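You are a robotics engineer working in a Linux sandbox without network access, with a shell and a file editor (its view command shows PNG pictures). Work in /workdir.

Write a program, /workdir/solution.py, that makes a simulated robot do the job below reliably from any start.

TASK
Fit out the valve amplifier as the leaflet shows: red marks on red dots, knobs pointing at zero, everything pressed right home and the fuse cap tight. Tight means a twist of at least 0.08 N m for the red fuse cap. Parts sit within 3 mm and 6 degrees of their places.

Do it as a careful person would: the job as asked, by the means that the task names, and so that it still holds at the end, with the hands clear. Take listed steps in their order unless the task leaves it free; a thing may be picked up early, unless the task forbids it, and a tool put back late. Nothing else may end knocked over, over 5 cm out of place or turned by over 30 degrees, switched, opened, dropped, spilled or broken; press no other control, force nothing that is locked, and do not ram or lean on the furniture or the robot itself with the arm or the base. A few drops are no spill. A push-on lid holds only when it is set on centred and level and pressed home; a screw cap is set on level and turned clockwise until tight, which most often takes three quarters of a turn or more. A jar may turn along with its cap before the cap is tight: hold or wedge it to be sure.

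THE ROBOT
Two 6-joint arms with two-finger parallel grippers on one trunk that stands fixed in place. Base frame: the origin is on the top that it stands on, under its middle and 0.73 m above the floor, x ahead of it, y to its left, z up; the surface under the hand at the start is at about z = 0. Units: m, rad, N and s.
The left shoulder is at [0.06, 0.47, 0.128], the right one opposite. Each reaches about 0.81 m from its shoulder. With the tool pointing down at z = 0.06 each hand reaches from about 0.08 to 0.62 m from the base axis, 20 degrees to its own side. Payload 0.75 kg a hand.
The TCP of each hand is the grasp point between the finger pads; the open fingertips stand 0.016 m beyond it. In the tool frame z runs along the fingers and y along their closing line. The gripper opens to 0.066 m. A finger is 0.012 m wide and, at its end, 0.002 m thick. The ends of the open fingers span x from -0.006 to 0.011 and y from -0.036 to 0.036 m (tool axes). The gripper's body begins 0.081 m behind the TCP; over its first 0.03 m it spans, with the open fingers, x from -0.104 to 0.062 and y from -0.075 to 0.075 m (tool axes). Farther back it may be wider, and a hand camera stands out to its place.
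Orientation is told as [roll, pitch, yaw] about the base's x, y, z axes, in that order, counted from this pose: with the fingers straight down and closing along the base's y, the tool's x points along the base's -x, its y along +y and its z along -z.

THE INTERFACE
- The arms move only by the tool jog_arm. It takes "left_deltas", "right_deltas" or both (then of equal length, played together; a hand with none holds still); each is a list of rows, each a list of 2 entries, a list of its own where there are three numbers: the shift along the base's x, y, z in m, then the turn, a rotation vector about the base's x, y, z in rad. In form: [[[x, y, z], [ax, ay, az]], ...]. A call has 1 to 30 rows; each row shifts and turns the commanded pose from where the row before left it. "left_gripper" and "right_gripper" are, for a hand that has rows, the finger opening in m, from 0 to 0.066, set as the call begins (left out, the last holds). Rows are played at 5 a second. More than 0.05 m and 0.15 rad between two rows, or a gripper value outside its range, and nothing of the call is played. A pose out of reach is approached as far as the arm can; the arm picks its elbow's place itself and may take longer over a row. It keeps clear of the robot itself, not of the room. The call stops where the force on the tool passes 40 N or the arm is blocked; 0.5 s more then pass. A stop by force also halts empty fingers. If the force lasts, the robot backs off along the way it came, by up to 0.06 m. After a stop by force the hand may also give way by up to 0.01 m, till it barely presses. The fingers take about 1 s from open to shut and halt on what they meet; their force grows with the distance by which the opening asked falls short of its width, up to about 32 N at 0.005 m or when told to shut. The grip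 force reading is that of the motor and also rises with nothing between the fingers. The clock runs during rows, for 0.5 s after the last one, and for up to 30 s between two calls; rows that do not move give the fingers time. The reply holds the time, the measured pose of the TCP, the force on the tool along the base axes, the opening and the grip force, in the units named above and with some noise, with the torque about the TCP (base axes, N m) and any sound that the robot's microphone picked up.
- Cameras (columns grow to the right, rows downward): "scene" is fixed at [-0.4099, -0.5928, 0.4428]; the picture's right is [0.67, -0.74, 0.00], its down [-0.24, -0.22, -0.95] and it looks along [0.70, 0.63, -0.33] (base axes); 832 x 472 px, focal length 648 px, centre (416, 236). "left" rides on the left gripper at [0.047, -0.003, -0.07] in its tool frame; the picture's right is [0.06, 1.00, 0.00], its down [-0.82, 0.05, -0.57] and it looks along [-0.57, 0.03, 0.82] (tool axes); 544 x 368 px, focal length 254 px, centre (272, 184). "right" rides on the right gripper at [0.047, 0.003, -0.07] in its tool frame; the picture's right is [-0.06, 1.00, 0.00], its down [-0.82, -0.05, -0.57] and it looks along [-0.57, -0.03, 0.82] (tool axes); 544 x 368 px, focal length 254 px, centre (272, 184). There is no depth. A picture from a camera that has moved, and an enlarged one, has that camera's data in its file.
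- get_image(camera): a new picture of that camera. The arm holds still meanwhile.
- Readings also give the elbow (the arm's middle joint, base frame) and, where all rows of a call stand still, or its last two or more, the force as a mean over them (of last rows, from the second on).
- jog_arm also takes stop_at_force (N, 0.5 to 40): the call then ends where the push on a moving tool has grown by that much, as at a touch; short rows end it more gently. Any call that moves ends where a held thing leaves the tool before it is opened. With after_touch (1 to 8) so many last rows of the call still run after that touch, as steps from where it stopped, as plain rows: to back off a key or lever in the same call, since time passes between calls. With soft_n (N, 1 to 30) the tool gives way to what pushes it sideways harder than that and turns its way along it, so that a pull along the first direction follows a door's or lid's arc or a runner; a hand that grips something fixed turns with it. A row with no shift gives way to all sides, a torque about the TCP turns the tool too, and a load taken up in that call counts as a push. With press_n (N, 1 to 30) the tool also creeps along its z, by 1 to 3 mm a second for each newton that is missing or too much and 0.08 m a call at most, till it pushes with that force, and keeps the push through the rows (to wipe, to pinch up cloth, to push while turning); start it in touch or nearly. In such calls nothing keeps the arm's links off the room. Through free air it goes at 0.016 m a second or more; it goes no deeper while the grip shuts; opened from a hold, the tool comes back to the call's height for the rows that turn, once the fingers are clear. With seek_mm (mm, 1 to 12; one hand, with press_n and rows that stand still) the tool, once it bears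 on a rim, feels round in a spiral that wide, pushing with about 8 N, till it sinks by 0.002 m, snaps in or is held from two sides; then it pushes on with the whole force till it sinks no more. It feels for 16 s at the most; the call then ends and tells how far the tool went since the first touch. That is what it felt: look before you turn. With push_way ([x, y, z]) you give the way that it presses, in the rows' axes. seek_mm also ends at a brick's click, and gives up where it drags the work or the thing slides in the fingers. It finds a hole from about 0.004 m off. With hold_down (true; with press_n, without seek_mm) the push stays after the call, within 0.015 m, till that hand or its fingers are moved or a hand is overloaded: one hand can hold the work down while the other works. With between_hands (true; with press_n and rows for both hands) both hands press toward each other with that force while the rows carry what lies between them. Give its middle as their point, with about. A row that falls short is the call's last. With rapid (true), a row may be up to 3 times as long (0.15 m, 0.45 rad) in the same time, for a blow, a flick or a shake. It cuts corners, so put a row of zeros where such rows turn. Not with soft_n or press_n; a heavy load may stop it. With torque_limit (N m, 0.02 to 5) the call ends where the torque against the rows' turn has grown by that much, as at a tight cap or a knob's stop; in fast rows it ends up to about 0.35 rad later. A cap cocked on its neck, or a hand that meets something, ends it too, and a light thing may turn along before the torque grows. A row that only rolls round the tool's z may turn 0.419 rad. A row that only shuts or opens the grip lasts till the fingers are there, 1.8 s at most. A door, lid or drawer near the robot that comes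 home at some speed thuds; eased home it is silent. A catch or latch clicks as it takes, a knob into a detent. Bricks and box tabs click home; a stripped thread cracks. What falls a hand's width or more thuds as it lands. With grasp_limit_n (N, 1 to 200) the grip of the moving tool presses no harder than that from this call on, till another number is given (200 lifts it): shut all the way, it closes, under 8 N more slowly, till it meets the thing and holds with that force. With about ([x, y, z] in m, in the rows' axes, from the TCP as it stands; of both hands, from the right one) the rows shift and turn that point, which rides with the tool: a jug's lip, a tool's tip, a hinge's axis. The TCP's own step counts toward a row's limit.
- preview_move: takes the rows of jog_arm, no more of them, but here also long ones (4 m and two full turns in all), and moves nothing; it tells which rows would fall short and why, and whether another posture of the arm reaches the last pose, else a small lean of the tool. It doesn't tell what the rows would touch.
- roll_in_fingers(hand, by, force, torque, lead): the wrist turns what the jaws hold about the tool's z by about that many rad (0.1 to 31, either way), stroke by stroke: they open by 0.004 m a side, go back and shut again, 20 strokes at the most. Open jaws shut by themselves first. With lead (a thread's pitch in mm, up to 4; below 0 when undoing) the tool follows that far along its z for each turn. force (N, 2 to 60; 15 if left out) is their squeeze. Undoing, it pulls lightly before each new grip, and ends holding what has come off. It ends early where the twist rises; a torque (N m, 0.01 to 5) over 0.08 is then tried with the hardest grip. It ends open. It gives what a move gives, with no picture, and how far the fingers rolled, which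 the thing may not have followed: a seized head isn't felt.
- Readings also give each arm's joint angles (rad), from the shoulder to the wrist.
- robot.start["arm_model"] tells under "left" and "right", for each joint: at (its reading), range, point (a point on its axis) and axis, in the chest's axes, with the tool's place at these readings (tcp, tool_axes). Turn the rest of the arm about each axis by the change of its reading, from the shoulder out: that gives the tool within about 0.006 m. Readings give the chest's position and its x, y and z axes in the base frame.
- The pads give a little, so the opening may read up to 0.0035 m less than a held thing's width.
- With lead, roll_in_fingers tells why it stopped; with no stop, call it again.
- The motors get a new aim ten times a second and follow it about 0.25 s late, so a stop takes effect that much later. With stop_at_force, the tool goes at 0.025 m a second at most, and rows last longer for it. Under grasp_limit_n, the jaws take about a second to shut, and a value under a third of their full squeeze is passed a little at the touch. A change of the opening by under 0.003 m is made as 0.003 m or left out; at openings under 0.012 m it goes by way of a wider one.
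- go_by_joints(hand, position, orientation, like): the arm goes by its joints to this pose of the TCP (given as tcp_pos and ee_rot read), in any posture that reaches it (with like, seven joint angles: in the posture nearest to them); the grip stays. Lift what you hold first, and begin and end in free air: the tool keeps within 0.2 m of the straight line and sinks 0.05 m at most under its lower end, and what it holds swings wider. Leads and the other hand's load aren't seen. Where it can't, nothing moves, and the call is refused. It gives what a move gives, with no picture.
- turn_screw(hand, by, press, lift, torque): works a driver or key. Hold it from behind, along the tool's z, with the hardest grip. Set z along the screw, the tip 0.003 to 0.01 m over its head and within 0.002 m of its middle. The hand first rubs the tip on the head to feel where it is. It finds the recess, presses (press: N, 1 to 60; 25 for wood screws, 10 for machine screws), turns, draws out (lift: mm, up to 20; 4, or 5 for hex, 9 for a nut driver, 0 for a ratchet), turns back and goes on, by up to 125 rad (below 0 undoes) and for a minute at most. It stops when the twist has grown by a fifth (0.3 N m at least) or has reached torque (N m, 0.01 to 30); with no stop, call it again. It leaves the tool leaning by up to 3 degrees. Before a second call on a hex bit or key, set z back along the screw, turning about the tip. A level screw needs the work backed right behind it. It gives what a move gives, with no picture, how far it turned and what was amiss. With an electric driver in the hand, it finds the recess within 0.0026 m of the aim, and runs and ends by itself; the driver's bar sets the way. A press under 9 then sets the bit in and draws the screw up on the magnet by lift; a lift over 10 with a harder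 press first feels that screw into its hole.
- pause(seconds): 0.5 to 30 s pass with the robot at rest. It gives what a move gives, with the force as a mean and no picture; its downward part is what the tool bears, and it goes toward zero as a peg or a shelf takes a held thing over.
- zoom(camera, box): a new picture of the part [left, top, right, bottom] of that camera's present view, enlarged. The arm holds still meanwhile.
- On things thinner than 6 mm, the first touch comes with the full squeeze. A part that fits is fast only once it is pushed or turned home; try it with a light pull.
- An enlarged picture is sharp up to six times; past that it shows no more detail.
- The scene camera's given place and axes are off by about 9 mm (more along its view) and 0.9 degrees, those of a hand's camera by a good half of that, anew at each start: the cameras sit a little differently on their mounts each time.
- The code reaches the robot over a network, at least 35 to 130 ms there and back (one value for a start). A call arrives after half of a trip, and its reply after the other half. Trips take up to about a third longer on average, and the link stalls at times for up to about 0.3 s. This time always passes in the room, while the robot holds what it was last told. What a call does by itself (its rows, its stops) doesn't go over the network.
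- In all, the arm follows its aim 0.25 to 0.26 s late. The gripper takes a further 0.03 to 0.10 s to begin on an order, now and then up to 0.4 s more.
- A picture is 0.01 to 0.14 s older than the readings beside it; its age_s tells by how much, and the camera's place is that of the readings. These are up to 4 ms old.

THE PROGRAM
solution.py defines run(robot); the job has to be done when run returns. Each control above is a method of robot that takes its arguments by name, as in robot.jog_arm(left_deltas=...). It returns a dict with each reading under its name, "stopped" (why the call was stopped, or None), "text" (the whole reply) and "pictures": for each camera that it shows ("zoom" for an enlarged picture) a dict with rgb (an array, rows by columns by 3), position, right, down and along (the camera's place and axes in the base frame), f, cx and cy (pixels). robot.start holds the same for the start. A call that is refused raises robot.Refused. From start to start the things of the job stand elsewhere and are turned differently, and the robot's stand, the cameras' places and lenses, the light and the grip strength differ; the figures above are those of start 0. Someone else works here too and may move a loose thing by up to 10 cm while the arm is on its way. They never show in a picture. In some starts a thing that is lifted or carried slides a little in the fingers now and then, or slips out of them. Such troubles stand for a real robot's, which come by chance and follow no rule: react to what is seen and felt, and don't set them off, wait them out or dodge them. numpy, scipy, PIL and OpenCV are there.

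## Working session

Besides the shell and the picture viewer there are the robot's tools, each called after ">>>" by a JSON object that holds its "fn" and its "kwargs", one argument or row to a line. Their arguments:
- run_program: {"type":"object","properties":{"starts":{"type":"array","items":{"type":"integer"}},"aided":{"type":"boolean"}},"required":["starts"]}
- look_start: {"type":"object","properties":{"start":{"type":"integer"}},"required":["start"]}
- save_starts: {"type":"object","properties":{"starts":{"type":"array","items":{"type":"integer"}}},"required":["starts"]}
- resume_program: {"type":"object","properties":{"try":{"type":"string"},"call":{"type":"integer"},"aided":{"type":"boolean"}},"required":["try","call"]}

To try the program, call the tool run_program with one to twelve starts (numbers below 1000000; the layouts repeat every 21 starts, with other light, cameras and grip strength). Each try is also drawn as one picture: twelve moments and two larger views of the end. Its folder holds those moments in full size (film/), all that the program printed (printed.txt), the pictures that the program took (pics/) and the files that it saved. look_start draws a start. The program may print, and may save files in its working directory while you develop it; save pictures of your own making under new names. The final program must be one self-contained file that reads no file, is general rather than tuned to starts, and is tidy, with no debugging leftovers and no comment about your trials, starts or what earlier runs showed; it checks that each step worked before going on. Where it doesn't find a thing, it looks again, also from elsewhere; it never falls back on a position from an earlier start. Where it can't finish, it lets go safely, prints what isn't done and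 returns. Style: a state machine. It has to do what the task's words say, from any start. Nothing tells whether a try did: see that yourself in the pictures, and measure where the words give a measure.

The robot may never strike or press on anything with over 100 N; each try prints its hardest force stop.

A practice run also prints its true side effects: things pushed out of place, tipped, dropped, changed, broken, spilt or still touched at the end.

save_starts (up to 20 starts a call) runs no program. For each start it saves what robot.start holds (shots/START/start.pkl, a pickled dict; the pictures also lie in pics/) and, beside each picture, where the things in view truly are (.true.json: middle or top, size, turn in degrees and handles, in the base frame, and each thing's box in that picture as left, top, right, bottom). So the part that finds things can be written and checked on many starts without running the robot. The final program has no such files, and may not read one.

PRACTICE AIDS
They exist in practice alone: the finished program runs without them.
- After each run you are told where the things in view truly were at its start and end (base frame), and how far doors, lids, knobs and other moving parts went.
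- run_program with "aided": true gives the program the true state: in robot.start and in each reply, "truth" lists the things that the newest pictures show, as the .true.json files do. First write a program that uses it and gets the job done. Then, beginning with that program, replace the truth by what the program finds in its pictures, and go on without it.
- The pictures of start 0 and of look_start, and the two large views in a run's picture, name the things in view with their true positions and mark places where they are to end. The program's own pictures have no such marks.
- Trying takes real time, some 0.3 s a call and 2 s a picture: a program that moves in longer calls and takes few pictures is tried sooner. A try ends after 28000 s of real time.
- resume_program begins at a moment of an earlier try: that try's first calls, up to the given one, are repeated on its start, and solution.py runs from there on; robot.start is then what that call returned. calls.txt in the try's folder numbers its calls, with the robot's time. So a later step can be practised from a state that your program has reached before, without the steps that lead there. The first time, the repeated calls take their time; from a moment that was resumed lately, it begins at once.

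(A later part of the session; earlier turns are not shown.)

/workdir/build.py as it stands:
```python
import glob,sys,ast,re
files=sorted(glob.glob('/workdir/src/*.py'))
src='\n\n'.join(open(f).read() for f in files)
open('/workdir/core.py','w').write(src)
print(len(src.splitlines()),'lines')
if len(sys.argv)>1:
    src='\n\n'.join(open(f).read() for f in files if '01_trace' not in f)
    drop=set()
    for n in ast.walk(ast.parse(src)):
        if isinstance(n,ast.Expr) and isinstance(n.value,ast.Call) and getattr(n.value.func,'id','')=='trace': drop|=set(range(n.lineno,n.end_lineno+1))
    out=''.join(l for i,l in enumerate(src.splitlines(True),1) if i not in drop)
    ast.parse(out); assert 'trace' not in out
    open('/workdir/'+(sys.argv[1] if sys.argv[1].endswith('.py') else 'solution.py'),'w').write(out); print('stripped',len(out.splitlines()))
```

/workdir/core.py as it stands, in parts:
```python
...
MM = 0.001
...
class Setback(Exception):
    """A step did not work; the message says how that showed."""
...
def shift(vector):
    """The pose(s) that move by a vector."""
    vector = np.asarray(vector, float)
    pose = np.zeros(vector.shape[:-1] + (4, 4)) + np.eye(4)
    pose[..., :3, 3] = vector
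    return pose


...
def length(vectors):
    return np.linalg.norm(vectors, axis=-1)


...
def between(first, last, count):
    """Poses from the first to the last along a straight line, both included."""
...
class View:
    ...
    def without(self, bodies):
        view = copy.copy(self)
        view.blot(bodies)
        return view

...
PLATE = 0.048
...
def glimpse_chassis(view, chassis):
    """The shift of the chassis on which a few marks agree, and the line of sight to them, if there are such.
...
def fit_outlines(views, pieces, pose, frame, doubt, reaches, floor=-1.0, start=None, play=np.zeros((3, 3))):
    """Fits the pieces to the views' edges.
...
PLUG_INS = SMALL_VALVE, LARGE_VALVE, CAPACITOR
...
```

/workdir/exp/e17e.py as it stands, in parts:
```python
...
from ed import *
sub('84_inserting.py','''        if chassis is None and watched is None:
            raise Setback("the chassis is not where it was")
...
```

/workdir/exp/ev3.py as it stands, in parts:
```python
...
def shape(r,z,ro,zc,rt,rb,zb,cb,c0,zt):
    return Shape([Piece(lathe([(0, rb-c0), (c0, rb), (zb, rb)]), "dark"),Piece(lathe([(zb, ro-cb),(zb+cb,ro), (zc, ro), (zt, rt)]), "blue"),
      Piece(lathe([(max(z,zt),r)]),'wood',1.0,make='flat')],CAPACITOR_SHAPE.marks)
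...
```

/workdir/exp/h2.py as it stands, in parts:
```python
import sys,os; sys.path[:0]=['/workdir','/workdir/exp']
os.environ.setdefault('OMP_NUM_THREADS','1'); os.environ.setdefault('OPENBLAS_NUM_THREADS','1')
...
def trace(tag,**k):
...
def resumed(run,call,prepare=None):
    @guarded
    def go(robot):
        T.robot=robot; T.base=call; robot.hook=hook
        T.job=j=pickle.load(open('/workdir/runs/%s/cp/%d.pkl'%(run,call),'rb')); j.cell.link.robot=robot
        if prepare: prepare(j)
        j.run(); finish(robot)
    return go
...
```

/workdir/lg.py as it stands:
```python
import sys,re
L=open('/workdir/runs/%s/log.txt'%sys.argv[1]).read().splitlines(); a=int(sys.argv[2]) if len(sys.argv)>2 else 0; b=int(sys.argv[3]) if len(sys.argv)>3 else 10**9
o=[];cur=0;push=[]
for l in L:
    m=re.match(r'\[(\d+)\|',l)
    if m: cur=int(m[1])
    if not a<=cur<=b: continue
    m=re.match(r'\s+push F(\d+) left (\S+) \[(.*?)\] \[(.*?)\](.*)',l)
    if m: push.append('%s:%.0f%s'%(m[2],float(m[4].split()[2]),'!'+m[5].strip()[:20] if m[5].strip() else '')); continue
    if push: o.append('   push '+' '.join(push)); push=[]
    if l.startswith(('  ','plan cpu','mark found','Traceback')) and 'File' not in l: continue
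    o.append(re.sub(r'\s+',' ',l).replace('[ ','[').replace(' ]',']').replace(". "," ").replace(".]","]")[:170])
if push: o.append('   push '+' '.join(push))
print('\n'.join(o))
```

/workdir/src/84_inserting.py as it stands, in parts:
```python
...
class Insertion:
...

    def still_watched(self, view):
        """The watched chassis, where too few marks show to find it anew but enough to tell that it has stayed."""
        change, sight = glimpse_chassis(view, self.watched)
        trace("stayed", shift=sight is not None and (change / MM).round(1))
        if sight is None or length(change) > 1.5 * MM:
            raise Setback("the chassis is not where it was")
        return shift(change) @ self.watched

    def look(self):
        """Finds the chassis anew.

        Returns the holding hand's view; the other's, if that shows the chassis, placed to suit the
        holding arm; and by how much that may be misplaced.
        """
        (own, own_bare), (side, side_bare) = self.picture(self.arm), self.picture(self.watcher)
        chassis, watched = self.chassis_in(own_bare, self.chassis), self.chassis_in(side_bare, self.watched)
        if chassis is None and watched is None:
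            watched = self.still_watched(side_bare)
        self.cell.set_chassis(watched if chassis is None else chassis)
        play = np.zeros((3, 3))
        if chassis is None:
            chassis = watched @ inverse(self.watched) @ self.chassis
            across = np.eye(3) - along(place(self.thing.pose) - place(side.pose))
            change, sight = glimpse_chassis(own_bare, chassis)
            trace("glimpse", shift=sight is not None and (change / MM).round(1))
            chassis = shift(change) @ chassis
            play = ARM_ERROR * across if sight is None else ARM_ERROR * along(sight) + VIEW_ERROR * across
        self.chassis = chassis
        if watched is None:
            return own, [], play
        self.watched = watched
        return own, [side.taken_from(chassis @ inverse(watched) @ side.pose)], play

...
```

```bash
cd /workdir; cp -r src bak/src_1300; python3 - <<'E'
import sys; sys.path.insert(0,'/workdir/exp'); from ed import *
between('84_inserting.py','    def still_watched(self, view):','    def look(self):','''    def plug_ins_stayed(self, view):
        """Whether the valves and the capacitor that are in the chassis show where it was watched."""
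        doubt = [0.5 * MM] * 3 + [0.005] * 3
        fits = [fit_outlines([view], thing.kind.shape.body, *[self.watched @ thing.home] * 2, doubt, (1.5 * MM, MM), PLATE)
                for thing in self.cell.fitted if thing.kind in PLUG_INS and thing is not self.thing]
        in_view, on_edges = sum(fit.amount.sum() for fit in fits), sum(fit.score * fit.amount.sum() for fit in fits)
        trace("landmarks", in_view=round(in_view, 3), share=round(on_edges / (in_view + 1e-9), 2))
        return in_view > 0.2 and on_edges > 0.42 * in_view

    def still_watched(self, view, bare_view):
        """The watched chassis, where too little shows to find it anew but enough to tell that it has stayed."""
        change, sight = glimpse_chassis(bare_view, self.watched)
        trace("stayed", shift=sight is not None and (change / MM).round(1))
        if sight is not None and length(change) <= 1.5 * MM:
            return shift(change) @ self.watched
        if self.plug_ins_stayed(view.without(self.thing.bodies)):
            return self.watched
        raise Setback("the chassis is not where it was")

''')
sub('84_inserting.py','self.still_watched(side_bare)','self.still_watched(side, side_bare)')
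E
python3 build.py x; python3 exp/lint.py | head; cat > solution.py <<'E'
import sys; sys.path[:0]=['/workdir','/workdir/exp']
import h2
def prep(j): pass
def run(robot): h2.resumed('046_start1001',890,prep)(robot)
E
ls runs/046_start1001/cp | sort -n | tail -12; sed -n 1,60p exp/h2.py
```

```text
3273 lines
stripped 3235
long lines 0 128
3015 print(f"{self.state.name}: {setback}")
3182 print(f"Not done: the {kind.name} stands {error[2, 3] / MM:.0f} mm proud.")
3220 print("Not done: " + ", ".join(step.kind.name for step in self.steps) if self.steps else "All parts are fitted.")
1008.pkl
1012.pkl
1032.pkl
1035.pkl
1045.pkl
1057.pkl
1083.pkl
1100.pkl
1102.pkl
1104.pkl
1130.pkl
1132.pkl
import sys,os; sys.path[:0]=['/workdir','/workdir/exp']
os.environ.setdefault('OMP_NUM_THREADS','1'); os.environ.setdefault('OPENBLAS_NUM_THREADS','1')
import core
from core import *
from dev import *
import copyreg, traceback, resource, builtins
cv2.setNumThreads(1)
NAMES={'small valve':SMALL_VALVE,'large valve':LARGE_VALVE,'blue can capacitor':CAPACITOR,'red fuse cap':CAP,'large cream knob':LARGE_KNOB,'small cream knob':SMALL_KNOB,'valve guard':GUARD,'beech valve block':VALVE_BLOCK,'beech fuse block':FUSE_BLOCK,'ceramic fuse':FUSE,'leaflet':LEAFLET}
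TRUE={k.name:n for n,k in NAMES.items()}
COL={'dark':(0,255,0),'bright':(0,200,255),'red':(255,255,0),'blue':(255,255,0),'wood':(0,80,255),'cream':(255,0,255),'any':(255,0,255)}
class T: n=0; robot=None; f=None; base=0; job=None; seen={}; marks=[]; handled=None
KINDS={k.name:k for k in NAMES.values()}
def kind_named(n): return KINDS[n]
copyreg.pickle(Kind,lambda k:(kind_named,(k.name,)))
def link_from(r,snaps): l=Link.__new__(Link); l.snaps=snaps; l.readings=r; return l
copyreg.pickle(Link,lambda l:(link_from,(slim(l.readings),l.snaps)))
def ncall(): return len(T.robot.calls)+T.base
def now(): return '[%d|%.0f]'%(ncall(),T.robot.t)
def n6(pose): x=numbers(pose); return np.r_[x[:3]*1000,np.degrees(x[3:])].round(1)
def shot(v,tag,things=(),label='',chassis=None,floor=-1):
    im=np.ascontiguousarray((255*(v.rgb/255)**0.75*(0.75+0.25*v.free[...,None])).astype(np.uint8))
    def dot(p,c,r=0.7): cv2.circle(im,(int(p[0]*16),int(p[1]*16)),int(r*16),c,-1,cv2.LINE_AA,4)
    for pieces,pose in things:
        L=outline(v,pieces,pose,2*MM if len(things)==1 else 5*MM,floor=floor)
        for p,o in zip(L.pixels,L.owners): dot(p,COL[pieces[o].look])
    if chassis is not None:
        for p in v.project(moved(chassis,SPOT_PLACES)):
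            if abs(p).max()<2000: dot(p,(255,128,0))
    T.n+=1; cv2.putText(im,'%d %s %s'%(T.n,tag,label),(3,14),0,0.5,(255,255,0),1,cv2.LINE_AA)
    os.makedirs('t',exist_ok=True); cv2.imwrite('t/%03d.jpg'%T.n,im[...,::-1],[1,88]); return T.n
def keep(**k):
    if T.f is None: T.f=open('records.pkl','wb')
    pickle.dump(dict(k,call=ncall(),truth=dict(T.robot.truth)),T.f); T.f.flush()
def true_rel(kind,home):
    """true pose of the part against its home: mm x y z, yaw, tilt"""
    tr=T.robot.truth
    if TRUE[kind.name] not in tr or 'amplifier chassis' not in tr: return ''
    c=tr['amplifier chassis'][0]; C=on_table(*c['centre'][:2],np.radians(c['yaw'])); want=place(home,kind.shape.middle)
    t=min(tr[TRUE[kind.name]],key=lambda t:length(place(inverse(C),t['centre'])-want))
    return 'TRUE %s yaw %.0f tilt %.0f'%(((place(inverse(C),t['centre'])-want)*1000).round(0),np.degrees(wrapped(np.radians(t['yaw']-c['yaw']))),t['tilt'])
def hook(name,k,r):
    if name in('jog_arm',) and (r.get('stopped') or r.get('heard')): P(now(),'!!',r.get('stopped') or '',r.get('heard') or '')
    j=T.job; busy=TRUE[j.thing.kind.name] if j and j.thing else None
    if j and j.cell.holder: T.handled=busy
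    if name not in('start','get_image','zoom'): return
    for n,ts in T.robot.fresh.items():
        if 'key' in n: continue
        old=T.seen.setdefault(n,[]); used=set()
        dist=lambda t,o: length(np.subtract(t['centre'],o['centre']))+0.0008*abs(np.degrees(wrapped(np.radians(t['yaw']-o['yaw']))))
        for t in sorted(ts,key=lambda t:min([dist(t,o) for o in old]+[9])):
            d=[dist(t,o)+9*(i in used) for i,o in enumerate(old)]
            if len(old)<(2 if n=='small valve' else 1) and (not d or min(d)>0.02): used.add(len(old)); old.append(t); continue
            i=int(np.argmin(d)); used.add(i); mine=n==T.handled
            if d[i]>0.0035 and not mine: P(now(),'MOVED',n,old[i]['centre'],old[i]['yaw'],old[i]['tilt'],'->',t['centre'],t['yaw'],t['tilt'])
            if d[i]>0.0035 or mine: old[i]=t
        if n==T.handled and not j.cell.holder and not j.insertion and j.state is State.LOCATE: T.handled=None
def trace(tag,**k):
    if 'fit' in k:
        f,th=k['fit'],k['thing']; views=k.get('views') or [k['view']]
        pieces=th.kind.shape.pieces if len(f.support)==len(th.kind.shape.pieces) else th.kind.shape.body
```

>>> {"fn": "resume_program", "kwargs": {
  "try": "046_start1001",
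  "call": 890,
  "aided": true
}}

```text
start 1001: the program ran to its end; ended at 1422 s after 52 calls; force stops 0; side effects: none; picture: runs/047_start1001/film.png
truly, at the start (base frame, m): amplifier chassis middle [0.25, -0.015, 0.048], turned 0.0 degrees; small valve middle [0.111, 0.288, 0.015], turned -175.0 degrees; small valve middle [0.29, 0.246, 0.05], turned -110.0 degrees; large valve middle [0.406, 0.228, 0.018], turned 101.0 degrees; blue can capacitor middle [0.293, 0.134, 0.017], turned 136.0 degrees; red fuse cap middle [0.174, -0.249, 0.011], turned -36.0 degrees; large cream knob middle [0.068, 0.12, 0.01], turned 98.0 degrees; small cream knob middle [0.162, 0.105, 0.01], turned -70.0 degrees; valve guard middle [0.398, -0.275, 0.032], turned 127.0 degrees; leaflet middle [0.563, 0.061, 0.133], turned -90.0 degrees; beech valve block middle [0.317, 0.285, 0.011], turned -80.0 degrees; beech fuse block middle [0.25, -0.229, 0.008], turned -62.0 degrees; green dotted key middle [0.365, -0.398, 0.009], turned -89.0 degrees
truly, at the end (base frame, m): amplifier chassis middle [0.25, -0.015, 0.048], turned 0.0 degrees; small valve middle [0.194, 0.011, 0.08], turned 0.0 degrees; small valve middle [0.146, 0.011, 0.08], turned 0.0 degrees; large valve middle [0.246, 0.011, 0.089], turned 1.0 degrees; blue can capacitor middle [0.306, 0.023, 0.074], turned 0.0 degrees; red fuse cap middle [0.363, -0.056, 0.064], turned -49.0 degrees; large cream knob middle [0.171, -0.061, 0.06], turned 2.0 degrees; small cream knob middle [0.241, -0.061, 0.06], turned -1.0 degrees; valve guard middle [0.197, 0.011, 0.11], turned -180.0 degrees; black key middle [0.22, -0.445, 0.015], turned -89.0 degrees; black key middle [0.22, -0.5,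 0.015], turned -92.0 degrees; purple dotted key middle [0.365, -0.452, 0.009], turned -90.0 degrees; black key middle [0.22, -0.555, 0.015], turned -86.0 degrees; green dotted key middle [0.365, -0.398, 0.009], turned -89.0 degrees; orange dotted key middle [0.365, -0.506, 0.009], turned -91.0 degrees; blue dotted key middle [0.365, -0.56, 0.009], turned -89.0 degrees
```

```bash
cd /workdir; cut -c1-200 runs/047_start1001/printed.txt | head -60
```

```text
(no output)
```

```bash
cd /workdir; ls runs/047_start1001; python3 lg.py 047_start1001 0 3000 | cut -c1-200 | head -60
```

```text
calls.pkl
calls.txt
cp
film
film.png
log.txt
pics
printed.txt
records.pkl
solution.py
t
[890|1360] == PRESS guard cpu 1 rss 96/96
   push 16.6:0 13.4:1 11.7:3 9.0:2 6.6:2 5.6:1 4.2:2 4.1:4 4.1:6 3.9:8 3.8:12 3.7:12 3.5:17 3.3:19 3.0:20 0.5:22
[909|1376] stayed shift=False
[909|1376] landmarks in_view=0.889 share=0.57
[909|1376] glimpse shift=False
[909|1376] measure [1, 2] guard 0.43 d [-0.6 0.1 2.4 0.1 0.3 0.1] marks [0, 0] ERR [0.2 0.5 -9.9 -0.4 -0.2 0.2] TRUE [0 0 1] yaw -180 tilt 0
[909|1376] == RELEASE guard cpu 1 rss 105/123
[911|1380] == CHECK guard cpu 2 rss 105/123
[913|1380] inspect [3] guard 0.32 d [-0.7 -0.2 0.9 -0.1 0.3 0.1] marks [12, 0] ERR [-0.6 -0.2 0 -0.1 0.4 0.1] TRUE [0 0 1] yaw -180 tilt 0
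[913|1380] == PRESS_HOME guard cpu 2 rss 106/123
   push 9.0:5 8.9:6 8.9:5 8.8:9 8.7:14 8.8:14 8.5:18 8.1:17
[928|1403] !! snap
   push 7.5:21!snap
[933|1413] == CHECK guard cpu 2 rss 107/123
[935|1413] stayed shift=[0.3 0.4 -0.7]
[935|1413] glimpse shift=False
[935|1413] inspect [4] guard 0.63 d [1.8 2.5 0.2 -0.1 0.1 0.3] marks [0, 0] ERR [-0.1 0.2 0 -0.1 0.2 0] TRUE [0 0 0] yaw -180 tilt 0
[935|1413] DONE guard legs 1 snapped True presses 1 tries 0 TRUE [0 0 0] yaw -180 tilt 0
[935|1413] == CHOOSE cpu 2 rss 109/123
[935|1413] == FINISH cpu 2 rss 109/123
[939|1422] PRINT All parts are fitted.
[942|1422] END cpu 2 rss 124
```

>>> {"fn": "run_program", "kwargs": {
  "starts": [1021,1022,1023,1024,1025,1026,1027,1028,1029,1030]
}}

```text
start 1021: the program ran to its end; ended at 1396 s after 931 calls; force stops 0; side effects: none; picture: runs/048_start1021/film.png
truly, at the start (base frame, m): amplifier chassis middle [0.32, 0.02, 0.048], turned -90.0 degrees; ceramic fuse middle [0.168, -0.1, 0.021], turned -128.0 degrees; small valve middle [0.18, 0.363, 0.015], turned -24.0 degrees; small valve middle [0.182, 0.171, 0.015], turned -151.0 degrees; large valve middle [0.377, 0.288, 0.059], turned -69.0 degrees; blue can capacitor middle [0.445, 0.117, 0.017], turned -22.0 degrees; red fuse cap middle [0.252, -0.268, 0.011], turned -9.0 degrees; large cream knob middle [0.113, -0.009, 0.01], turned 112.0 degrees; small cream knob middle [0.194, -0.024, 0.01], turned -107.0 degrees; valve guard middle [0.396, -0.254, 0.032], turned 115.0 degrees; beech valve block middle [0.331, 0.296, 0.011], turned -54.0 degrees; leaflet middle [0.584, 0.02, 0.133], turned -90.0 degrees; beech fuse block middle [0.168, -0.1, 0.008], turned -128.0 degrees; green dotted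 key middle [0.365, -0.398, 0.009], turned -89.0 degrees
truly, at the end (base frame, m): amplifier chassis middle [0.32, 0.02, 0.048], turned -90.0 degrees; small valve middle [0.346, 0.124, 0.08], turned -90.0 degrees; small valve middle [0.346, 0.076, 0.08], turned -89.0 degrees; large valve middle [0.346, 0.024, 0.089], turned -90.0 degrees; blue can capacitor middle [0.358, -0.036, 0.074], turned -90.0 degrees; red fuse cap middle [0.278, -0.092, 0.064], turned -113.0 degrees; large cream knob middle [0.274, 0.1, 0.06], turned -88.0 degrees; small cream knob middle [0.274, 0.03, 0.06], turned -90.0 degrees; valve guard middle [0.346, 0.073, 0.11], turned -90.0 degrees; black key middle [0.22, -0.5, 0.015], turned -92.0 degrees; purple dotted key middle [0.365, -0.452, 0.009], turned -90.0 degrees; green dotted key middle [0.365, -0.398, 0.009], turned -89.0 degrees; orange dotted key middle [0.365, -0.506, 0.009], turned -91.0 degrees; blue dotted key middle [0.365, -0.56, 0.009], turned -89.0 degrees; beech valve block middle [0.331, 0.297, 0.011], turned -55.0 degrees; piano case middle [0.317, -0.72, 0.021], turned -90.0 degrees
All parts are fitted.

start 1022: the program ran to its end; ended at 1334 s after 890 calls; force stops 0; side effects: none; picture: runs/048_start1022/film.png
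truly, at the start (base frame, m): amplifier chassis middle [0.25, -0.015, 0.048], turned 0.0 degrees; small valve middle [0.111, 0.288, 0.015], turned -175.0 degrees; small valve middle [0.29, 0.246, 0.05], turned -110.0 degrees; large valve middle [0.406, 0.228, 0.018], turned 101.0 degrees; blue can capacitor middle [0.293, 0.134, 0.017], turned 136.0 degrees; red fuse cap middle [0.174, -0.249, 0.011], turned -36.0 degrees; large cream knob middle [0.068, 0.12, 0.01], turned 98.0 degrees; small cream knob middle [0.162, 0.105, 0.01], turned -70.0 degrees; valve guard middle [0.398, -0.275, 0.032], turned 127.0 degrees; beech valve block middle [0.317, 0.285, 0.011], turned -80.0 degrees; leaflet middle [0.563, 0.061, 0.133], turned -90.0 degrees; beech fuse block middle [0.25, -0.229, 0.008], turned -62.0 degrees; green dotted key middle [0.365, -0.398, 0.009], turned -89.0 degrees
truly, at the end (base frame, m): amplifier chassis middle [0.25, -0.015, 0.048], turned 0.0 degrees; small valve middle [0.194, 0.011, 0.08], turned 0.0 degrees; small valve middle [0.146, 0.011, 0.08], turned 0.0 degrees; large valve middle [0.246, 0.011, 0.089], turned 1.0 degrees; blue can capacitor middle [0.306, 0.024, 0.074], turned 0.0 degrees; red fuse cap middle [0.363, -0.056, 0.064], turned -172.0 degrees; large cream knob middle [0.171, -0.061, 0.06], turned 0.0 degrees; small cream knob middle [0.241, -0.061, 0.06], turned -1.0 degrees; valve guard middle [0.197, 0.011, 0.11], turned -180.0 degrees; black key middle [0.22, -0.445, 0.015], turned -89.0 degrees; black key middle [0.22, -0.5, 0.015], turned -92.0 degrees; purple dotted key middle [0.365, -0.452, 0.009], turned -90.0 degrees; black key middle [0.22, -0.555, 0.015], turned -86.0 degrees; green dotted key middle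 [0.365, -0.398, 0.009], turned -89.0 degrees; orange dotted key middle [0.365, -0.506, 0.009], turned -91.0 degrees; blue dotted key middle [0.365, -0.56, 0.009], turned -89.0 degrees
TAKE: the capacitor does not show before the fingers
All parts are fitted.

start 1023: the program ran to its end; ended at 1377 s after 932 calls; force stops 0; side effects: none; picture: runs/048_start1023/film.png
truly, at the start (base frame, m): amplifier chassis middle [0.368, -0.073, 0.048], turned 0.0 degrees; ceramic fuse middle [0.375, -0.223, 0.021], turned -92.0 degrees; small valve middle [0.171, 0.263, 0.015], turned -83.0 degrees; small valve middle [0.244, 0.254, 0.015], turned -166.0 degrees; large valve middle [0.474, 0.257, 0.018], turned -3.0 degrees; blue can capacitor middle [0.439, 0.378, 0.017], turned -91.0 degrees; red fuse cap middle [0.174, -0.169, 0.011], turned 66.0 degrees; large cream knob middle [0.29, 0.155, 0.01], turned -84.0 degrees; small cream knob middle [0.143, 0.081, 0.01], turned 147.0 degrees; valve guard middle [0.232, -0.325, 0.032], turned -18.0 degrees; beech fuse block middle [0.375, -0.223, 0.008], turned -92.0 degrees; beech valve block middle [0.355, 0.27, 0.011], turned -90.0 degrees; leaflet middle [0.634, 0.02, 0.133], turned -90.0 degrees; green dotted key middle [0.415, -0.398, 0.009], turned -89.0 degrees; black key middle [0.27, -0.445, 0.015], turned -89.0 degrees; purple dotted key middle [0.415, -0.452, 0.009], turned -90.0 degrees
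truly, at the end (base frame, m): amplifier chassis middle [0.368, -0.073, 0.048], turned 0.0 degrees; small valve middle [0.264, -0.048, 0.08], turned 0.0 degrees; small valve middle [0.312, -0.047, 0.08], turned 0.0 degrees; large valve middle [0.364, -0.047, 0.089], turned 1.0 degrees; blue can capacitor middle [0.424, -0.035, 0.074], turned 0.0 degrees; red fuse cap middle [0.48, -0.115, 0.064], turned -53.0 degrees; large cream knob middle [0.288, -0.12, 0.06], turned 0.0 degrees; small cream knob middle [0.358, -0.119, 0.06], turned 1.0 degrees; valve guard middle [0.315, -0.048, 0.11], turned -180.0 degrees; black key middle [0.27, -0.445, 0.015], turned -89.0 degrees; black key middle [0.27, -0.5, 0.015], turned -92.0 degrees; black key middle [0.27, -0.555, 0.015], turned -86.0 degrees; purple dotted key middle [0.415, -0.452, 0.009], turned -90.0 degrees; green dotted key middle [0.415, -0.398, 0.009], turned -89.0 degrees; orange dotted key middle [0.415, -0.506, 0.009], turned -91.0 degrees; blue dotted key middle [0.415, -0.56, 0.009], turned -89.0 degrees
TAKE: the right arm was held up: out of reach
All parts are fitted.

start 1024: the program ran to its end; ended at 1372 s after 925 calls; force stops 0; side effects: none; picture: runs/048_start1024/film.png
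truly, at the start (base frame, m): amplifier chassis middle [0.341, 0.022, 0.048], turned -91.0 degrees; small valve middle [0.149, 0.25, 0.015], turned 5.0 degrees; small valve middle [0.214, 0.202, 0.015], turned -176.0 degrees; large valve middle [0.338, 0.237, 0.059], turned -105.0 degrees; blue can capacitor middle [0.376, 0.392, 0.017], turned -59.0 degrees; red fuse cap middle [0.31, -0.311, 0.011], turned -2.0 degrees; large cream knob middle [0.086, 0.103, 0.01], turned -68.0 degrees; small cream knob middle [0.185, 0.01, 0.01], turned -120.0 degrees; valve guard middle [0.459, -0.258, 0.032], turned 60.0 degrees; beech valve block middle [0.305, 0.27, 0.011], turned -90.0 degrees; beech fuse block middle [0.203, -0.221, 0.008], turned -106.0 degrees; leaflet middle [0.575, 0.089, 0.133], turned -92.0 degrees; green dotted key middle [0.365, -0.398, 0.009], turned -89.0 degrees; purple dotted key middle [0.365, -0.452, 0.009], turned -90.0 degrees; black key middle [0.22, -0.445, 0.015], turned -89.0 degrees
truly, at the end (base frame, m): amplifier chassis middle [0.341, 0.022, 0.048], turned -91.0 degrees; small valve middle [0.368, 0.125, 0.08], turned -90.0 degrees; small valve middle [0.368, 0.077, 0.08], turned -91.0 degrees; large valve middle [0.367, 0.025, 0.089], turned -90.0 degrees; blue can capacitor middle [0.378, -0.035, 0.074], turned -91.0 degrees; red fuse cap middle [0.298, -0.09, 0.064], turned 102.0 degrees; large cream knob middle [0.296, 0.102, 0.06], turned -91.0 degrees; small cream knob middle [0.295, 0.032, 0.06], turned -86.0 degrees; valve guard middle [0.368, 0.074, 0.11], turned -91.0 degrees; black key middle [0.22, -0.445, 0.015], turned -89.0 degrees; black key middle [0.22, -0.5, 0.015], turned -92.0 degrees; purple dotted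 key middle [0.365, -0.452, 0.009], turned -90.0 degrees; green dotted key middle [0.365, -0.398, 0.009], turned -89.0 degrees; black key middle [0.22, -0.555, 0.015], turned -86.0 degrees; orange dotted key middle [0.365, -0.506, 0.009], turned -91.0 degrees; blue dotted key middle [0.365, -0.56, 0.009], turned -89.0 degrees
All parts are fitted.

start 1025: the program ran to its end; ended at 1472 s after 991 calls; force stops 1, the hardest at 40 N; side effects: none; picture: runs/048_start1025/film.png
truly, at the start (base frame, m): amplifier chassis middle [0.362, 0.009, 0.048], turned -90.0 degrees; ceramic fuse middle [0.226, -0.199, 0.021], turned -75.0 degrees; small valve middle [0.385, 0.405, 0.015], turned 122.0 degrees; small valve middle [0.272, 0.237, 0.05], turned -120.0 degrees; large valve middle [0.406, 0.265, 0.018], turned 176.0 degrees; red fuse cap middle [0.244, -0.265, 0.011], turned 40.0 degrees; large cream knob middle [0.154, 0.086, 0.01], turned 47.0 degrees; small cream knob middle [0.113, 0.158, 0.01], turned -108.0 degrees; valve guard middle [0.373, -0.283, 0.032], turned -85.0 degrees; leaflet middle [0.567, 0.034, 0.133], turned -91.0 degrees; beech fuse block middle [0.226, -0.199, 0.008], turned -75.0 degrees; beech valve block middle [0.305, 0.27, 0.011], turned -90.0 degrees; green dotted key middle [0.365, -0.398, 0.009], turned -89.0 degrees; purple dotted key middle [0.365, -0.452, 0.009], turned -90.0 degrees; black key middle [0.22, -0.445, 0.015], turned -89.0 degrees
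truly, at the end (base frame, m): amplifier chassis middle [0.362, 0.009, 0.048], turned -90.0 degrees; small valve middle [0.389, 0.065, 0.08], turned -89.0 degrees; small valve middle [0.389, 0.113, 0.08], turned -90.0 degrees; large valve middle [0.388, 0.013, 0.089], turned -89.0 degrees; blue can capacitor middle [0.4, -0.047, 0.074], turned -90.0 degrees; red fuse cap middle [0.32, -0.103, 0.064], turned 101.0 degrees; large cream knob middle [0.317, 0.089, 0.06], turned -90.0 degrees; small cream knob middle [0.316, 0.019, 0.06], turned -89.0 degrees; valve guard middle [0.389, 0.062, 0.11], turned -90.0 degrees; black key middle [0.22, -0.445, 0.015], turned -89.0 degrees; black key middle [0.22, -0.5, 0.015], turned -92.0 degrees; purple dotted key middle [0.365, -0.452, 0.009], turned -90.0 degrees; green dotted key middle [0.365, -0.398, 0.009], turned -89.0 degrees; orange dotted key middle [0.365, -0.506, 0.009], turned -91.0 degrees; blue dotted key middle [0.365, -0.56, 0.009], turned -89.0 degrees; beech valve block middle [0.305, 0.27, 0.011], turned -90.0 degrees
PRESS: the guard does not show where the fingers should hold it
BRING: the guard has slid in the fingers
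All parts are fitted.

start 1026: the program ran to its end; ended at 1420 s after 927 calls; force stops 0; side effects: none; picture: runs/048_start1026/film.png
truly, at the start (base frame, m): amplifier chassis middle [0.275, 0.038, 0.048], turned 89.0 degrees; ceramic fuse middle [0.144, -0.122, 0.021], turned -55.0 degrees; small valve middle [0.135, 0.244, 0.015], turned 123.0 degrees; small valve middle [0.272, 0.237, 0.05], turned -120.0 degrees; large valve middle [0.406, 0.245, 0.018], turned -24.0 degrees; blue can capacitor middle [0.406, 0.078, 0.017], turned 14.0 degrees; red fuse cap middle [0.174, -0.286, 0.011], turned 147.0 degrees; small cream knob middle [0.158, 0.129, 0.01], turned -95.0 degrees; valve guard middle [0.368, -0.278, 0.032], turned 71.0 degrees; beech valve block middle [0.305, 0.27, 0.011], turned -90.0 degrees; leaflet middle [0.573, 0.072, 0.133], turned -92.0 degrees; beech fuse block middle [0.144, -0.122, 0.008], turned -55.0 degrees; green dotted key middle [0.365, -0.398, 0.009], turned -89.0 degrees
truly, at the end (base frame, m): amplifier chassis middle [0.275, 0.038, 0.048], turned 89.0 degrees; small valve middle [0.248, -0.018, 0.08], turned 88.0 degrees; small valve middle [0.247, -0.066, 0.08], turned 88.0 degrees; large valve middle [0.249, 0.034, 0.089], turned 88.0 degrees; blue can capacitor middle [0.238, 0.095, 0.074], turned 89.0 degrees; red fuse cap middle [0.319, 0.149, 0.064], turned 8.0 degrees; large cream knob middle [0.319, -0.043, 0.06], turned 89.0 degrees; small cream knob middle [0.321, 0.027, 0.06], turned 89.0 degrees; valve guard middle [0.248, -0.015, 0.11], turned 89.0 degrees; black key middle [0.22, -0.445, 0.015], turned -89.0 degrees; black key middle [0.22, -0.5, 0.015], turned -92.0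 degrees; purple dotted key middle [0.365, -0.452, 0.009], turned -90.0 degrees; green dotted key middle [0.365, -0.398, 0.009], turned -89.0 degrees; black key middle [0.22, -0.555, 0.015], turned -86.0 degrees; orange dotted key middle [0.365, -0.506, 0.009], turned -91.0 degrees; blue dotted key middle [0.365, -0.56, 0.009], turned -89.0 degrees
LOCATE: the large valve has to be looked for
TAKE: the left arm was held up: stopped in row 9 (left hand): the held thing left the tool; the commanded pose is now the measured one
TAKE: the left arm was held up: stopped in row 10 (left hand): the held thing left the tool; the commanded pose is now the measured one
SET_DOWN: the guard has slid in the fingers
All parts are fitted.

start 1027: the program ran to its end; ended at 1911 s after 1144 calls; force stops 0; side effects: none; picture: runs/048_start1027/film.png
truly, at the start (base frame, m): amplifier chassis middle [0.299, 0.033, 0.048], turned -93.0 degrees; small valve middle [0.165, 0.326, 0.015], turned -96.0 degrees; small valve middle [0.272, 0.237, 0.05], turned -120.0 degrees; large valve middle [0.442, 0.245, 0.018], turned 84.0 degrees; blue can capacitor middle [0.44, 0.046, 0.017], turned -51.0 degrees; red fuse cap middle [0.16, -0.233, 0.011], turned 171.0 degrees; large cream knob middle [0.1, 0.058, 0.01], turned -7.0 degrees; small cream knob middle [0.166, -0.015, 0.01], turned -123.0 degrees; valve guard middle [0.386, -0.245, 0.032], turned -98.0 degrees; beech valve block middle [0.305, 0.27, 0.011], turned -90.0 degrees; beech fuse block middle [0.236, -0.184, 0.008], turned -81.0 degrees; leaflet middle [0.584, 0.02, 0.133], turned -90.0 degrees; green dotted key middle [0.365, -0.398, 0.009], turned -89.0 degrees
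truly, at the end (base frame, m): amplifier chassis middle [0.299, 0.033, 0.048], turned -93.0 degrees; small valve middle [0.328, 0.087, 0.08], turned -91.0 degrees; small valve middle [0.33, 0.135, 0.08], turned -93.0 degrees; large valve middle [0.325, 0.036, 0.089], turned -92.0 degrees; blue can capacitor middle [0.335, -0.025, 0.074], turned -93.0 degrees; red fuse cap middle [0.252, -0.077, 0.064], turned 35.0 degrees; large cream knob middle [0.257, 0.115, 0.06], turned -92.0 degrees; small cream knob middle [0.254, 0.045, 0.06], turned -92.0 degrees; valve guard middle [0.328, 0.084, 0.11], turned -93.0 degrees; black key middle [0.22, -0.445, 0.015], turned -89.0 degrees; black key middle [0.22, -0.5, 0.015], turned -92.0 degrees; purple dotted key middle [0.365, -0.452, 0.009], turned -90.0 degrees; black key middle [0.22, -0.555, 0.015], turned -86.0 degrees; green dotted key middle [0.365, -0.398, 0.009], turned -89.0 degrees; orange dotted key middle [0.365, -0.506, 0.009], turned -91.0 degrees; blue dotted key middle [0.365, -0.56, 0.009], turned -89.0 degrees
TAKE: the fingers did not close on the small valve
TAKE: the fingers did not close on the small valve
TAKE: the fingers did not close on the small valve
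CHOOSE: the small valve has to be looked for
TAKE: the left arm was held up: stopped in row 9 (left hand): the held thing left the tool; the commanded pose is now the measured one
BRING: the guard has slid in the fingers
All parts are fitted.

start 1028: the program ran to its end; ended at 1355 s after 928 calls; force stops 0; side effects: none; picture: runs/048_start1028/film.png
truly, at the start (base frame, m): amplifier chassis middle [0.297, 0.028, 0.048], turned 177.0 degrees; small valve middle [0.37, 0.362, 0.05], turned -110.0 degrees; small valve middle [0.215, 0.295, 0.015], turned 131.0 degrees; large valve middle [0.325, 0.158, 0.018], turned -109.0 degrees; blue can capacitor middle [0.132, 0.306, 0.017], turned 120.0 degrees; red fuse cap middle [0.196, -0.212, 0.011], turned 144.0 degrees; large cream knob middle [0.166, 0.201, 0.01], turned -139.0 degrees; small cream knob middle [0.069, 0.086, 0.01], turned 5.0 degrees; valve guard middle [0.324, -0.228, 0.032], turned -96.0 degrees; beech fuse block middle [0.225, -0.12, 0.008], turned -94.0 degrees; leaflet middle [0.578, -0.027, 0.133], turned -91.0 degrees; beech valve block middle [0.374, 0.315, 0.011], turned -130.0 degrees; green dotted key middle [0.365, -0.398, 0.009], turned -89.0 degrees
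truly, at the end (base frame, m): amplifier chassis middle [0.297, 0.028, 0.048], turned 177.0 degrees; small valve middle [0.4, -0.003, 0.08], turned 178.0 degrees; small valve middle [0.352, -0.001, 0.08], turned 177.0 degrees; large valve middle [0.3, 0.002, 0.089], turned 176.0 degrees; blue can capacitor middle [0.239, -0.007, 0.074], turned 177.0 degrees; red fuse cap middle [0.188, 0.076, 0.064], turned 35.0 degrees; large cream knob middle [0.38, 0.07, 0.06], turned 177.0 degrees; small cream knob middle [0.31, 0.074, 0.06], turned 177.0 degrees; valve guard middle [0.349, -0.001, 0.11], turned 177.0 degrees; black key middle [0.22, -0.445, 0.015], turned -89.0 degrees; black key middle [0.22, -0.5, 0.015], turned -92.0 degrees; purple dotted key middle [0.365, -0.452, 0.009], turned -90.0 degrees; green dotted key middle [0.365, -0.398, 0.009], turned -89.0 degrees; black key middle [0.22, -0.555, 0.015], turned -86.0 degrees; orange dotted key middle [0.365, -0.506, 0.009], turned -91.0 degrees; blue dotted key middle [0.365, -0.56, 0.009], turned -89.0 degrees
All parts are fitted.

start 1029: the program ran to its end; ended at 1380 s after 924 calls; force stops 0; side effects: none; picture: runs/048_start1029/film.png
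truly, at the start (base frame, m): amplifier chassis middle [0.266, -0.027, 0.048], turned 5.0 degrees; ceramic fuse middle [0.212, -0.198, 0.021], turned -58.0 degrees; small valve middle [0.262, 0.395, 0.015], turned -65.0 degrees; small valve middle [0.2, 0.278, 0.015], turned -8.0 degrees; large valve middle [0.355, 0.233, 0.059], turned -102.0 degrees; blue can capacitor middle [0.47, 0.301, 0.017], turned -174.0 degrees; red fuse cap middle [0.202, -0.296, 0.011], turned 122.0 degrees; large cream knob middle [0.06, 0.183, 0.01], turned -142.0 degrees; valve guard middle [0.38, -0.244, 0.032], turned 57.0 degrees; beech valve block middle [0.321, 0.265, 0.011], turned -87.0 degrees; beech fuse block middle [0.212, -0.198, 0.008], turned -58.0 degrees; leaflet middle [0.584, 0.02, 0.133], turned -90.0 degrees; green dotted key middle [0.365, -0.398, 0.009], turned -89.0 degrees
truly, at the end (base frame, m): amplifier chassis middle [0.266, -0.027, 0.048], turned 5.0 degrees; small valve middle [0.208, -0.006, 0.08], turned 6.0 degrees; small valve middle [0.16, -0.009, 0.08], turned 5.0 degrees; large valve middle [0.26, -0.001, 0.089], turned 4.0 degrees; blue can capacitor middle [0.318, 0.015, 0.074], turned 5.0 degrees; red fuse cap middle [0.381, -0.06, 0.064], turned 112.0 degrees; large cream knob middle [0.19, -0.079, 0.06], turned 4.0 degrees; small cream knob middle [0.259, -0.074, 0.06], turned 4.0 degrees; valve guard middle [0.211, -0.005, 0.11], turned -175.0 degrees; black key middle [0.22, -0.445, 0.015], turned -89.0 degrees; black key middle [0.22, -0.5, 0.015], turned -92.0 degrees; purple dotted key middle [0.365, -0.452, 0.009], turned -90.0 degrees; green dotted key middle [0.365, -0.398, 0.009], turned -89.0 degrees; black key middle [0.22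, -0.555, 0.015], turned -86.0 degrees; orange dotted key middle [0.365, -0.506, 0.009], turned -91.0 degrees; blue dotted key middle [0.365, -0.56, 0.009], turned -89.0 degrees
TAKE: the capacitor does not show before the fingers
All parts are fitted.

start 1030: the program ran to its end; ended at 1482 s after 996 calls; force stops 0; side effects: none; picture: runs/048_start1030/film.png
truly, at the start (base frame, m): amplifier chassis middle [0.405, 0.061, 0.048], turned -91.0 degrees; ceramic fuse middle [0.235, -0.033, 0.021], turned -81.0 degrees; small valve middle [0.374, 0.458, 0.015], turned 133.0 degrees; small valve middle [0.177, 0.303, 0.015], turned 7.0 degrees; large valve middle [0.466, 0.329, 0.059], turned -109.0 degrees; blue can capacitor middle [0.259, 0.253, 0.017], turned -123.0 degrees; red fuse cap middle [0.283, -0.178, 0.011], turned 102.0 degrees; large cream knob middle [0.103, 0.105, 0.01], turned -159.0 degrees; small cream knob middle [0.163, 0.105, 0.01], turned 103.0 degrees; valve guard middle [0.47, -0.245, 0.032], turned 2.0 degrees; beech fuse block middle [0.235, -0.033, 0.008], turned -81.0 degrees; beech valve block middle [0.435, 0.364, 0.011], turned -94.0 degrees; leaflet middle [0.634, 0.07, 0.133], turned -90.0 degrees; green dotted key middle [0.415, -0.348, 0.009], turned -89.0 degrees
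truly, at the end (base frame, m): amplifier chassis middle [0.405, 0.061, 0.048], turned -91.0 degrees; small valve middle [0.433, 0.164, 0.08], turned -90.0 degrees; small valve middle [0.432, 0.116, 0.08], turned -91.0 degrees; large valve middle [0.432, 0.064, 0.089], turned -90.0 degrees; blue can capacitor middle [0.443, 0.004, 0.074], turned -91.0 degrees; red fuse cap middle [0.362, -0.051, 0.064], turned 103.0 degrees; large cream knob middle [0.36, 0.141, 0.06], turned -89.0 degrees; small cream knob middle [0.36, 0.071, 0.06], turned -90.0 degrees; valve guard middle [0.432, 0.113, 0.11], turned -91.0 degrees; black key middle [0.27, -0.45, 0.015], turned -92.0 degrees; black key middle [0.27, -0.395, 0.015], turned -89.0 degrees; black key middle [0.27, -0.505, 0.015], turned -86.0 degrees; orange dotted key middle [0.415, -0.456, 0.009], turned -91.0 degrees; purple dotted key middle [0.415, -0.402, 0.009], turned -90.0 degrees; blue dotted key middle [0.415, -0.51, 0.009], turned -89.0 degrees; green dotted key middle [0.415, -0.348, 0.009], turned -89.0 degrees
LOCATE: the small valve has to be looked for
All parts are fitted.
```

```bash
cd /workdir; ls runs/048_start1025; head -5 runs/048_start1025/calls.txt | cut -c1-250; for s in $(seq 1021 1030); do echo "== $s"; grep -n -i "thud\|crack\|left the tool\|force on\|torque\|twist" runs/048_start$s/calls.txt | cut -c1-220 | tail -8; done
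```

```text
calls.txt
film
film.png
pics
printed.txt
solution.py
1 0.1 s preview_move
2 2.9 s jog_arm
3 3.0 s preview_move
4 7.9 s jog_arm
5 8.0 s get_image
== 1021
== 1022
== 1023
== 1024
== 1025
== 1026
== 1027
== 1028
== 1029
== 1030
```

```bash
cd /workdir; cat src/86_screwing.py; ls runs/048_start1025/film
```

```text
# ------------------------------------------------------------------------------------------------
# Screwing the fuse cap tight: strokes of the wrist round it
# ------------------------------------------------------------------------------------------------

TIGHT_TWIST = 0.08
MOST_TURN = 8 * np.pi
CAP_GAP, CAP_ON_RIM, OVER_CAP = 0.032, 4.3 * MM, 0.04
TWIST_ROW, TWIST_ROWS, SINK_PER_ROW = 0.12, 3, 0.1 * MM


def longest_stroke(cell, arm, cap):
    """The joints for a long clockwise stroke round the cap, with the fingers leaning as little as can be."""
    hold, best = CAP.holds[0], []
    for tilt in DEG * np.array([0, 6, -6, 12, -12, 18, -18, 25, -25]):
        tools = (cap.pose @ shift(UP * (hold.height + 2) * MM) @ pointing(np.arange(4 * np.pi, 0, -TWIST_ROW), tilt, 0)
                 @ shift(-UP * hold.back * MM))
        joints, over = arm.solve(tools, 0.025), arm.solve(shift(UP * OVER_CAP) @ tools)
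        free = (arm_clearance(arm, np.nan_to_num(joints), cell.furniture(cap), CAP_GAP) > MM) & np.isfinite(joints + over)[:, 0]
        joined = free[1:] & free[:-1] & (np.abs(np.diff(joints, axis=0)).max(1) < 2 * TWIST_ROW)
        best = max([best, *np.split(joints, np.flatnonzero(~joined) + 1)], key=len)
        if len(best) * TWIST_ROW > 1.8:
            break
    return best


def come_to_cap(cell, cap, height):
    """Puts the fingers round the cap, which stands that high over its home; returns the arm and its stroke."""
    arm = max(cell.arms, key=lambda arm: len(longest_stroke(cell, arm, cap)))
    cell.park(cell.other(arm))
    for looked in (False, True):
        path = longest_stroke(cell, arm, cap)
        if len(path) <= 2 * TWIST_ROWS:
            raise Setback("no hand can get at the fuse cap")
        if not looked:
            cell.go(arm, arm.reach(shift(UP * OVER_CAP) @ tool_pose(arm.side, path[0])), CAP_GAP + 0.012)
            cap.pose = shift(-UP * height) @ last_look(arm, Thing(CAP, shift(UP * height) @ cap.pose))
    arm.line(tool_pose(arm.side, path[0]), 0.15)
    return arm, path


def grip_cap(arm, tool):
    arm.settle(tool, -UP)
    arm.set_gap(0.0)
    if abs(arm.opening - CAP.holds[0].width * MM) > 4 * MM:
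        raise Setback("the fuse cap is not between the fingers")


def seat_cap(cell, cap, height):
    """Takes the cap that has stopped on the holder's rim, and feels with it for the way down."""
    arm, path = come_to_cap(cell, cap, height)
    grip_cap(arm, shift(UP * (height - 3 * MM)) @ tool_pose(arm.side, path[0]))
    arm.seek(-UP, 5)
    arm.set_gap(CAP_GAP)
    arm.back_off(UP)


def read_twist(arm):
    """The twist against a clockwise turn, the wrist's friction included; the mean of some readings."""
    twists = [-arm.reading("moment") @ arm.tool[:3, 2]]
    for _ in range(2):
        arm.link.call("pause", seconds=0.5)
        twists.append(-arm.reading("moment") @ arm.tool[:3, 2])
    return np.mean(twists)


def stroke(arm, path, easy):
    """Turns the gripped cap along the joint path; returns the rows played, and whether it came tight.

    easy collects the twists of the free turning. The stroke also ends where the hand is pushed aside.
    """
    leads, planned = arm.leads_for(path), place(tool_pose(arm.side, path))
    planned += place(arm.tool) - planned[0]
    aims = shift(-np.outer(np.arange(len(path)), UP * SINK_PER_ROW)) @ arm.aim_for(path, leads)
    for played in range(TWIST_ROWS, len(path), TWIST_ROWS):
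        reply = arm.jog(arm.rows_through(aims[played - TWIST_ROWS:played + 1]))
        twist, miss = read_twist(arm), place(arm.tool) - planned[played]
        tight = len(easy) > 1 and twist > np.median(easy) + TIGHT_TWIST
        trace("twist", roll=played * TWIST_ROW, twist=twist, aside=length(miss[:2]) / MM, sunk=-miss[2] / MM, resists=tight)
        if tight or reply["stopped"] or length(miss[:2]) > 4 * MM:
            break
        easy.append(twist)
    arm.lead = leads[played]
    arm.jog([[(UP * max(played * SINK_PER_ROW + miss[2], 0)).tolist(), STILL_ROW[1]]])
    return played, tight


def screw_tight(cell, cap, height, easy):
    """Screws on the cap that stands on its holder, till it is tight at once under a new grip as well."""
    arm, path = come_to_cap(cell, cap, height)
    was_tight, total = False, 0
    while total * TWIST_ROW < MOST_TURN:
        grip_cap(arm, tool_pose(arm.side, path[0]))
        played, tight = stroke(arm, path, easy)
        arm.set_gap(CAP_GAP)
        if was_tight and tight and played <= 2 * TWIST_ROWS:
            return arm.back_off(UP)
        arm.follow(path[played::-1])
        was_tight, total = tight, total + played
    raise Setback("the fuse cap does not come tight")
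00_0s.png
01_43s.png
02_93s.png
03_140s.png
04_227s.png
05_358s.png
06_494s.png
07_771s.png
08_902s.png
09_1056s.png
10_1302s.png
11_1472s.png
```

```bash
cd /workdir; python3 - <<'E'
from PIL import Image
im=Image.open('runs/048_start1024/film.png'); print(im.size)
E
grep -n "def check" -A42 src/90_job.py | head -90
```

```text
(1280, 1000)
213:    def check(self):
214-        insertion, kind = self.insertion, self.thing.kind
215-        self.error = error = insertion.inspect()
216-        insertion.looks += 1
217-        if error is None and not insertion.snapped:
218-            if insertion.looks >= 3:
219-                self.insertion = None
220-                raise self.cell.refute(self.thing)
221-            raise Setback(f"the {kind.name} does not show in its place")
222-        if kind.snaps_in and not insertion.snapped and error[2, 3] > PAST_RIM * kind.depth:
223-            self.thing.pose, self.thing.home, self.insertion = self.thing.pose @ error, None, None
224-            raise Setback(f"the {kind.name} stands on the rim of its place")
225-        if kind is CAP and error[2, 3] > CAP_ON_RIM and insertion.seatings <= self.setbacks:
226-            return State.SEAT
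227-        if kind is CAP and not insertion.presses:
228-            return State.SCREW
229-        seated = error is None or error[2, 3] < SEATED
230-        if insertion.presses < 2 and not (seated and (insertion.snapped or insertion.presses or kind is FUSE)):
231-            return State.SCREW if kind is CAP else State.PRESS_HOME
232-        if not seated and error[2, 3] > 2 * SEATED:
233-            print(f"Not done: the {kind.name} stands {error[2, 3] / MM:.0f} mm proud.")
234-        trace("done", job=self)
235-        self.steps.pop(0)
236-        self.thing = self.last_had = self.insertion = None
237-        self.setbacks = self.legs = self.draws = self.fumbles = self.cell.unrest = 0
238-        return State.CHOOSE
239-
240-    def press_home(self):
241-        self.insertion.press_home(max(self.error[2, 3], 0))
242-        self.insertion.watch()
243-        return State.CHECK
244-
245-    # Setbacks, and the end
246-
247-    def recover(self):
248-        """Frees both hands from what they touch, and forgets a part that has slipped out."""
249-        cell = self.cell
250-        for arm in cell.arms:
251-            if arm.has_lost_hold():
252-                cell.things.remove(arm.carried())
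253-                arm.held, self.surveyed = None, False
254-        if self.insertion and self.insertion.at_its_place and not self.insertion.draw_out():
255-            return State.RELEASE
```

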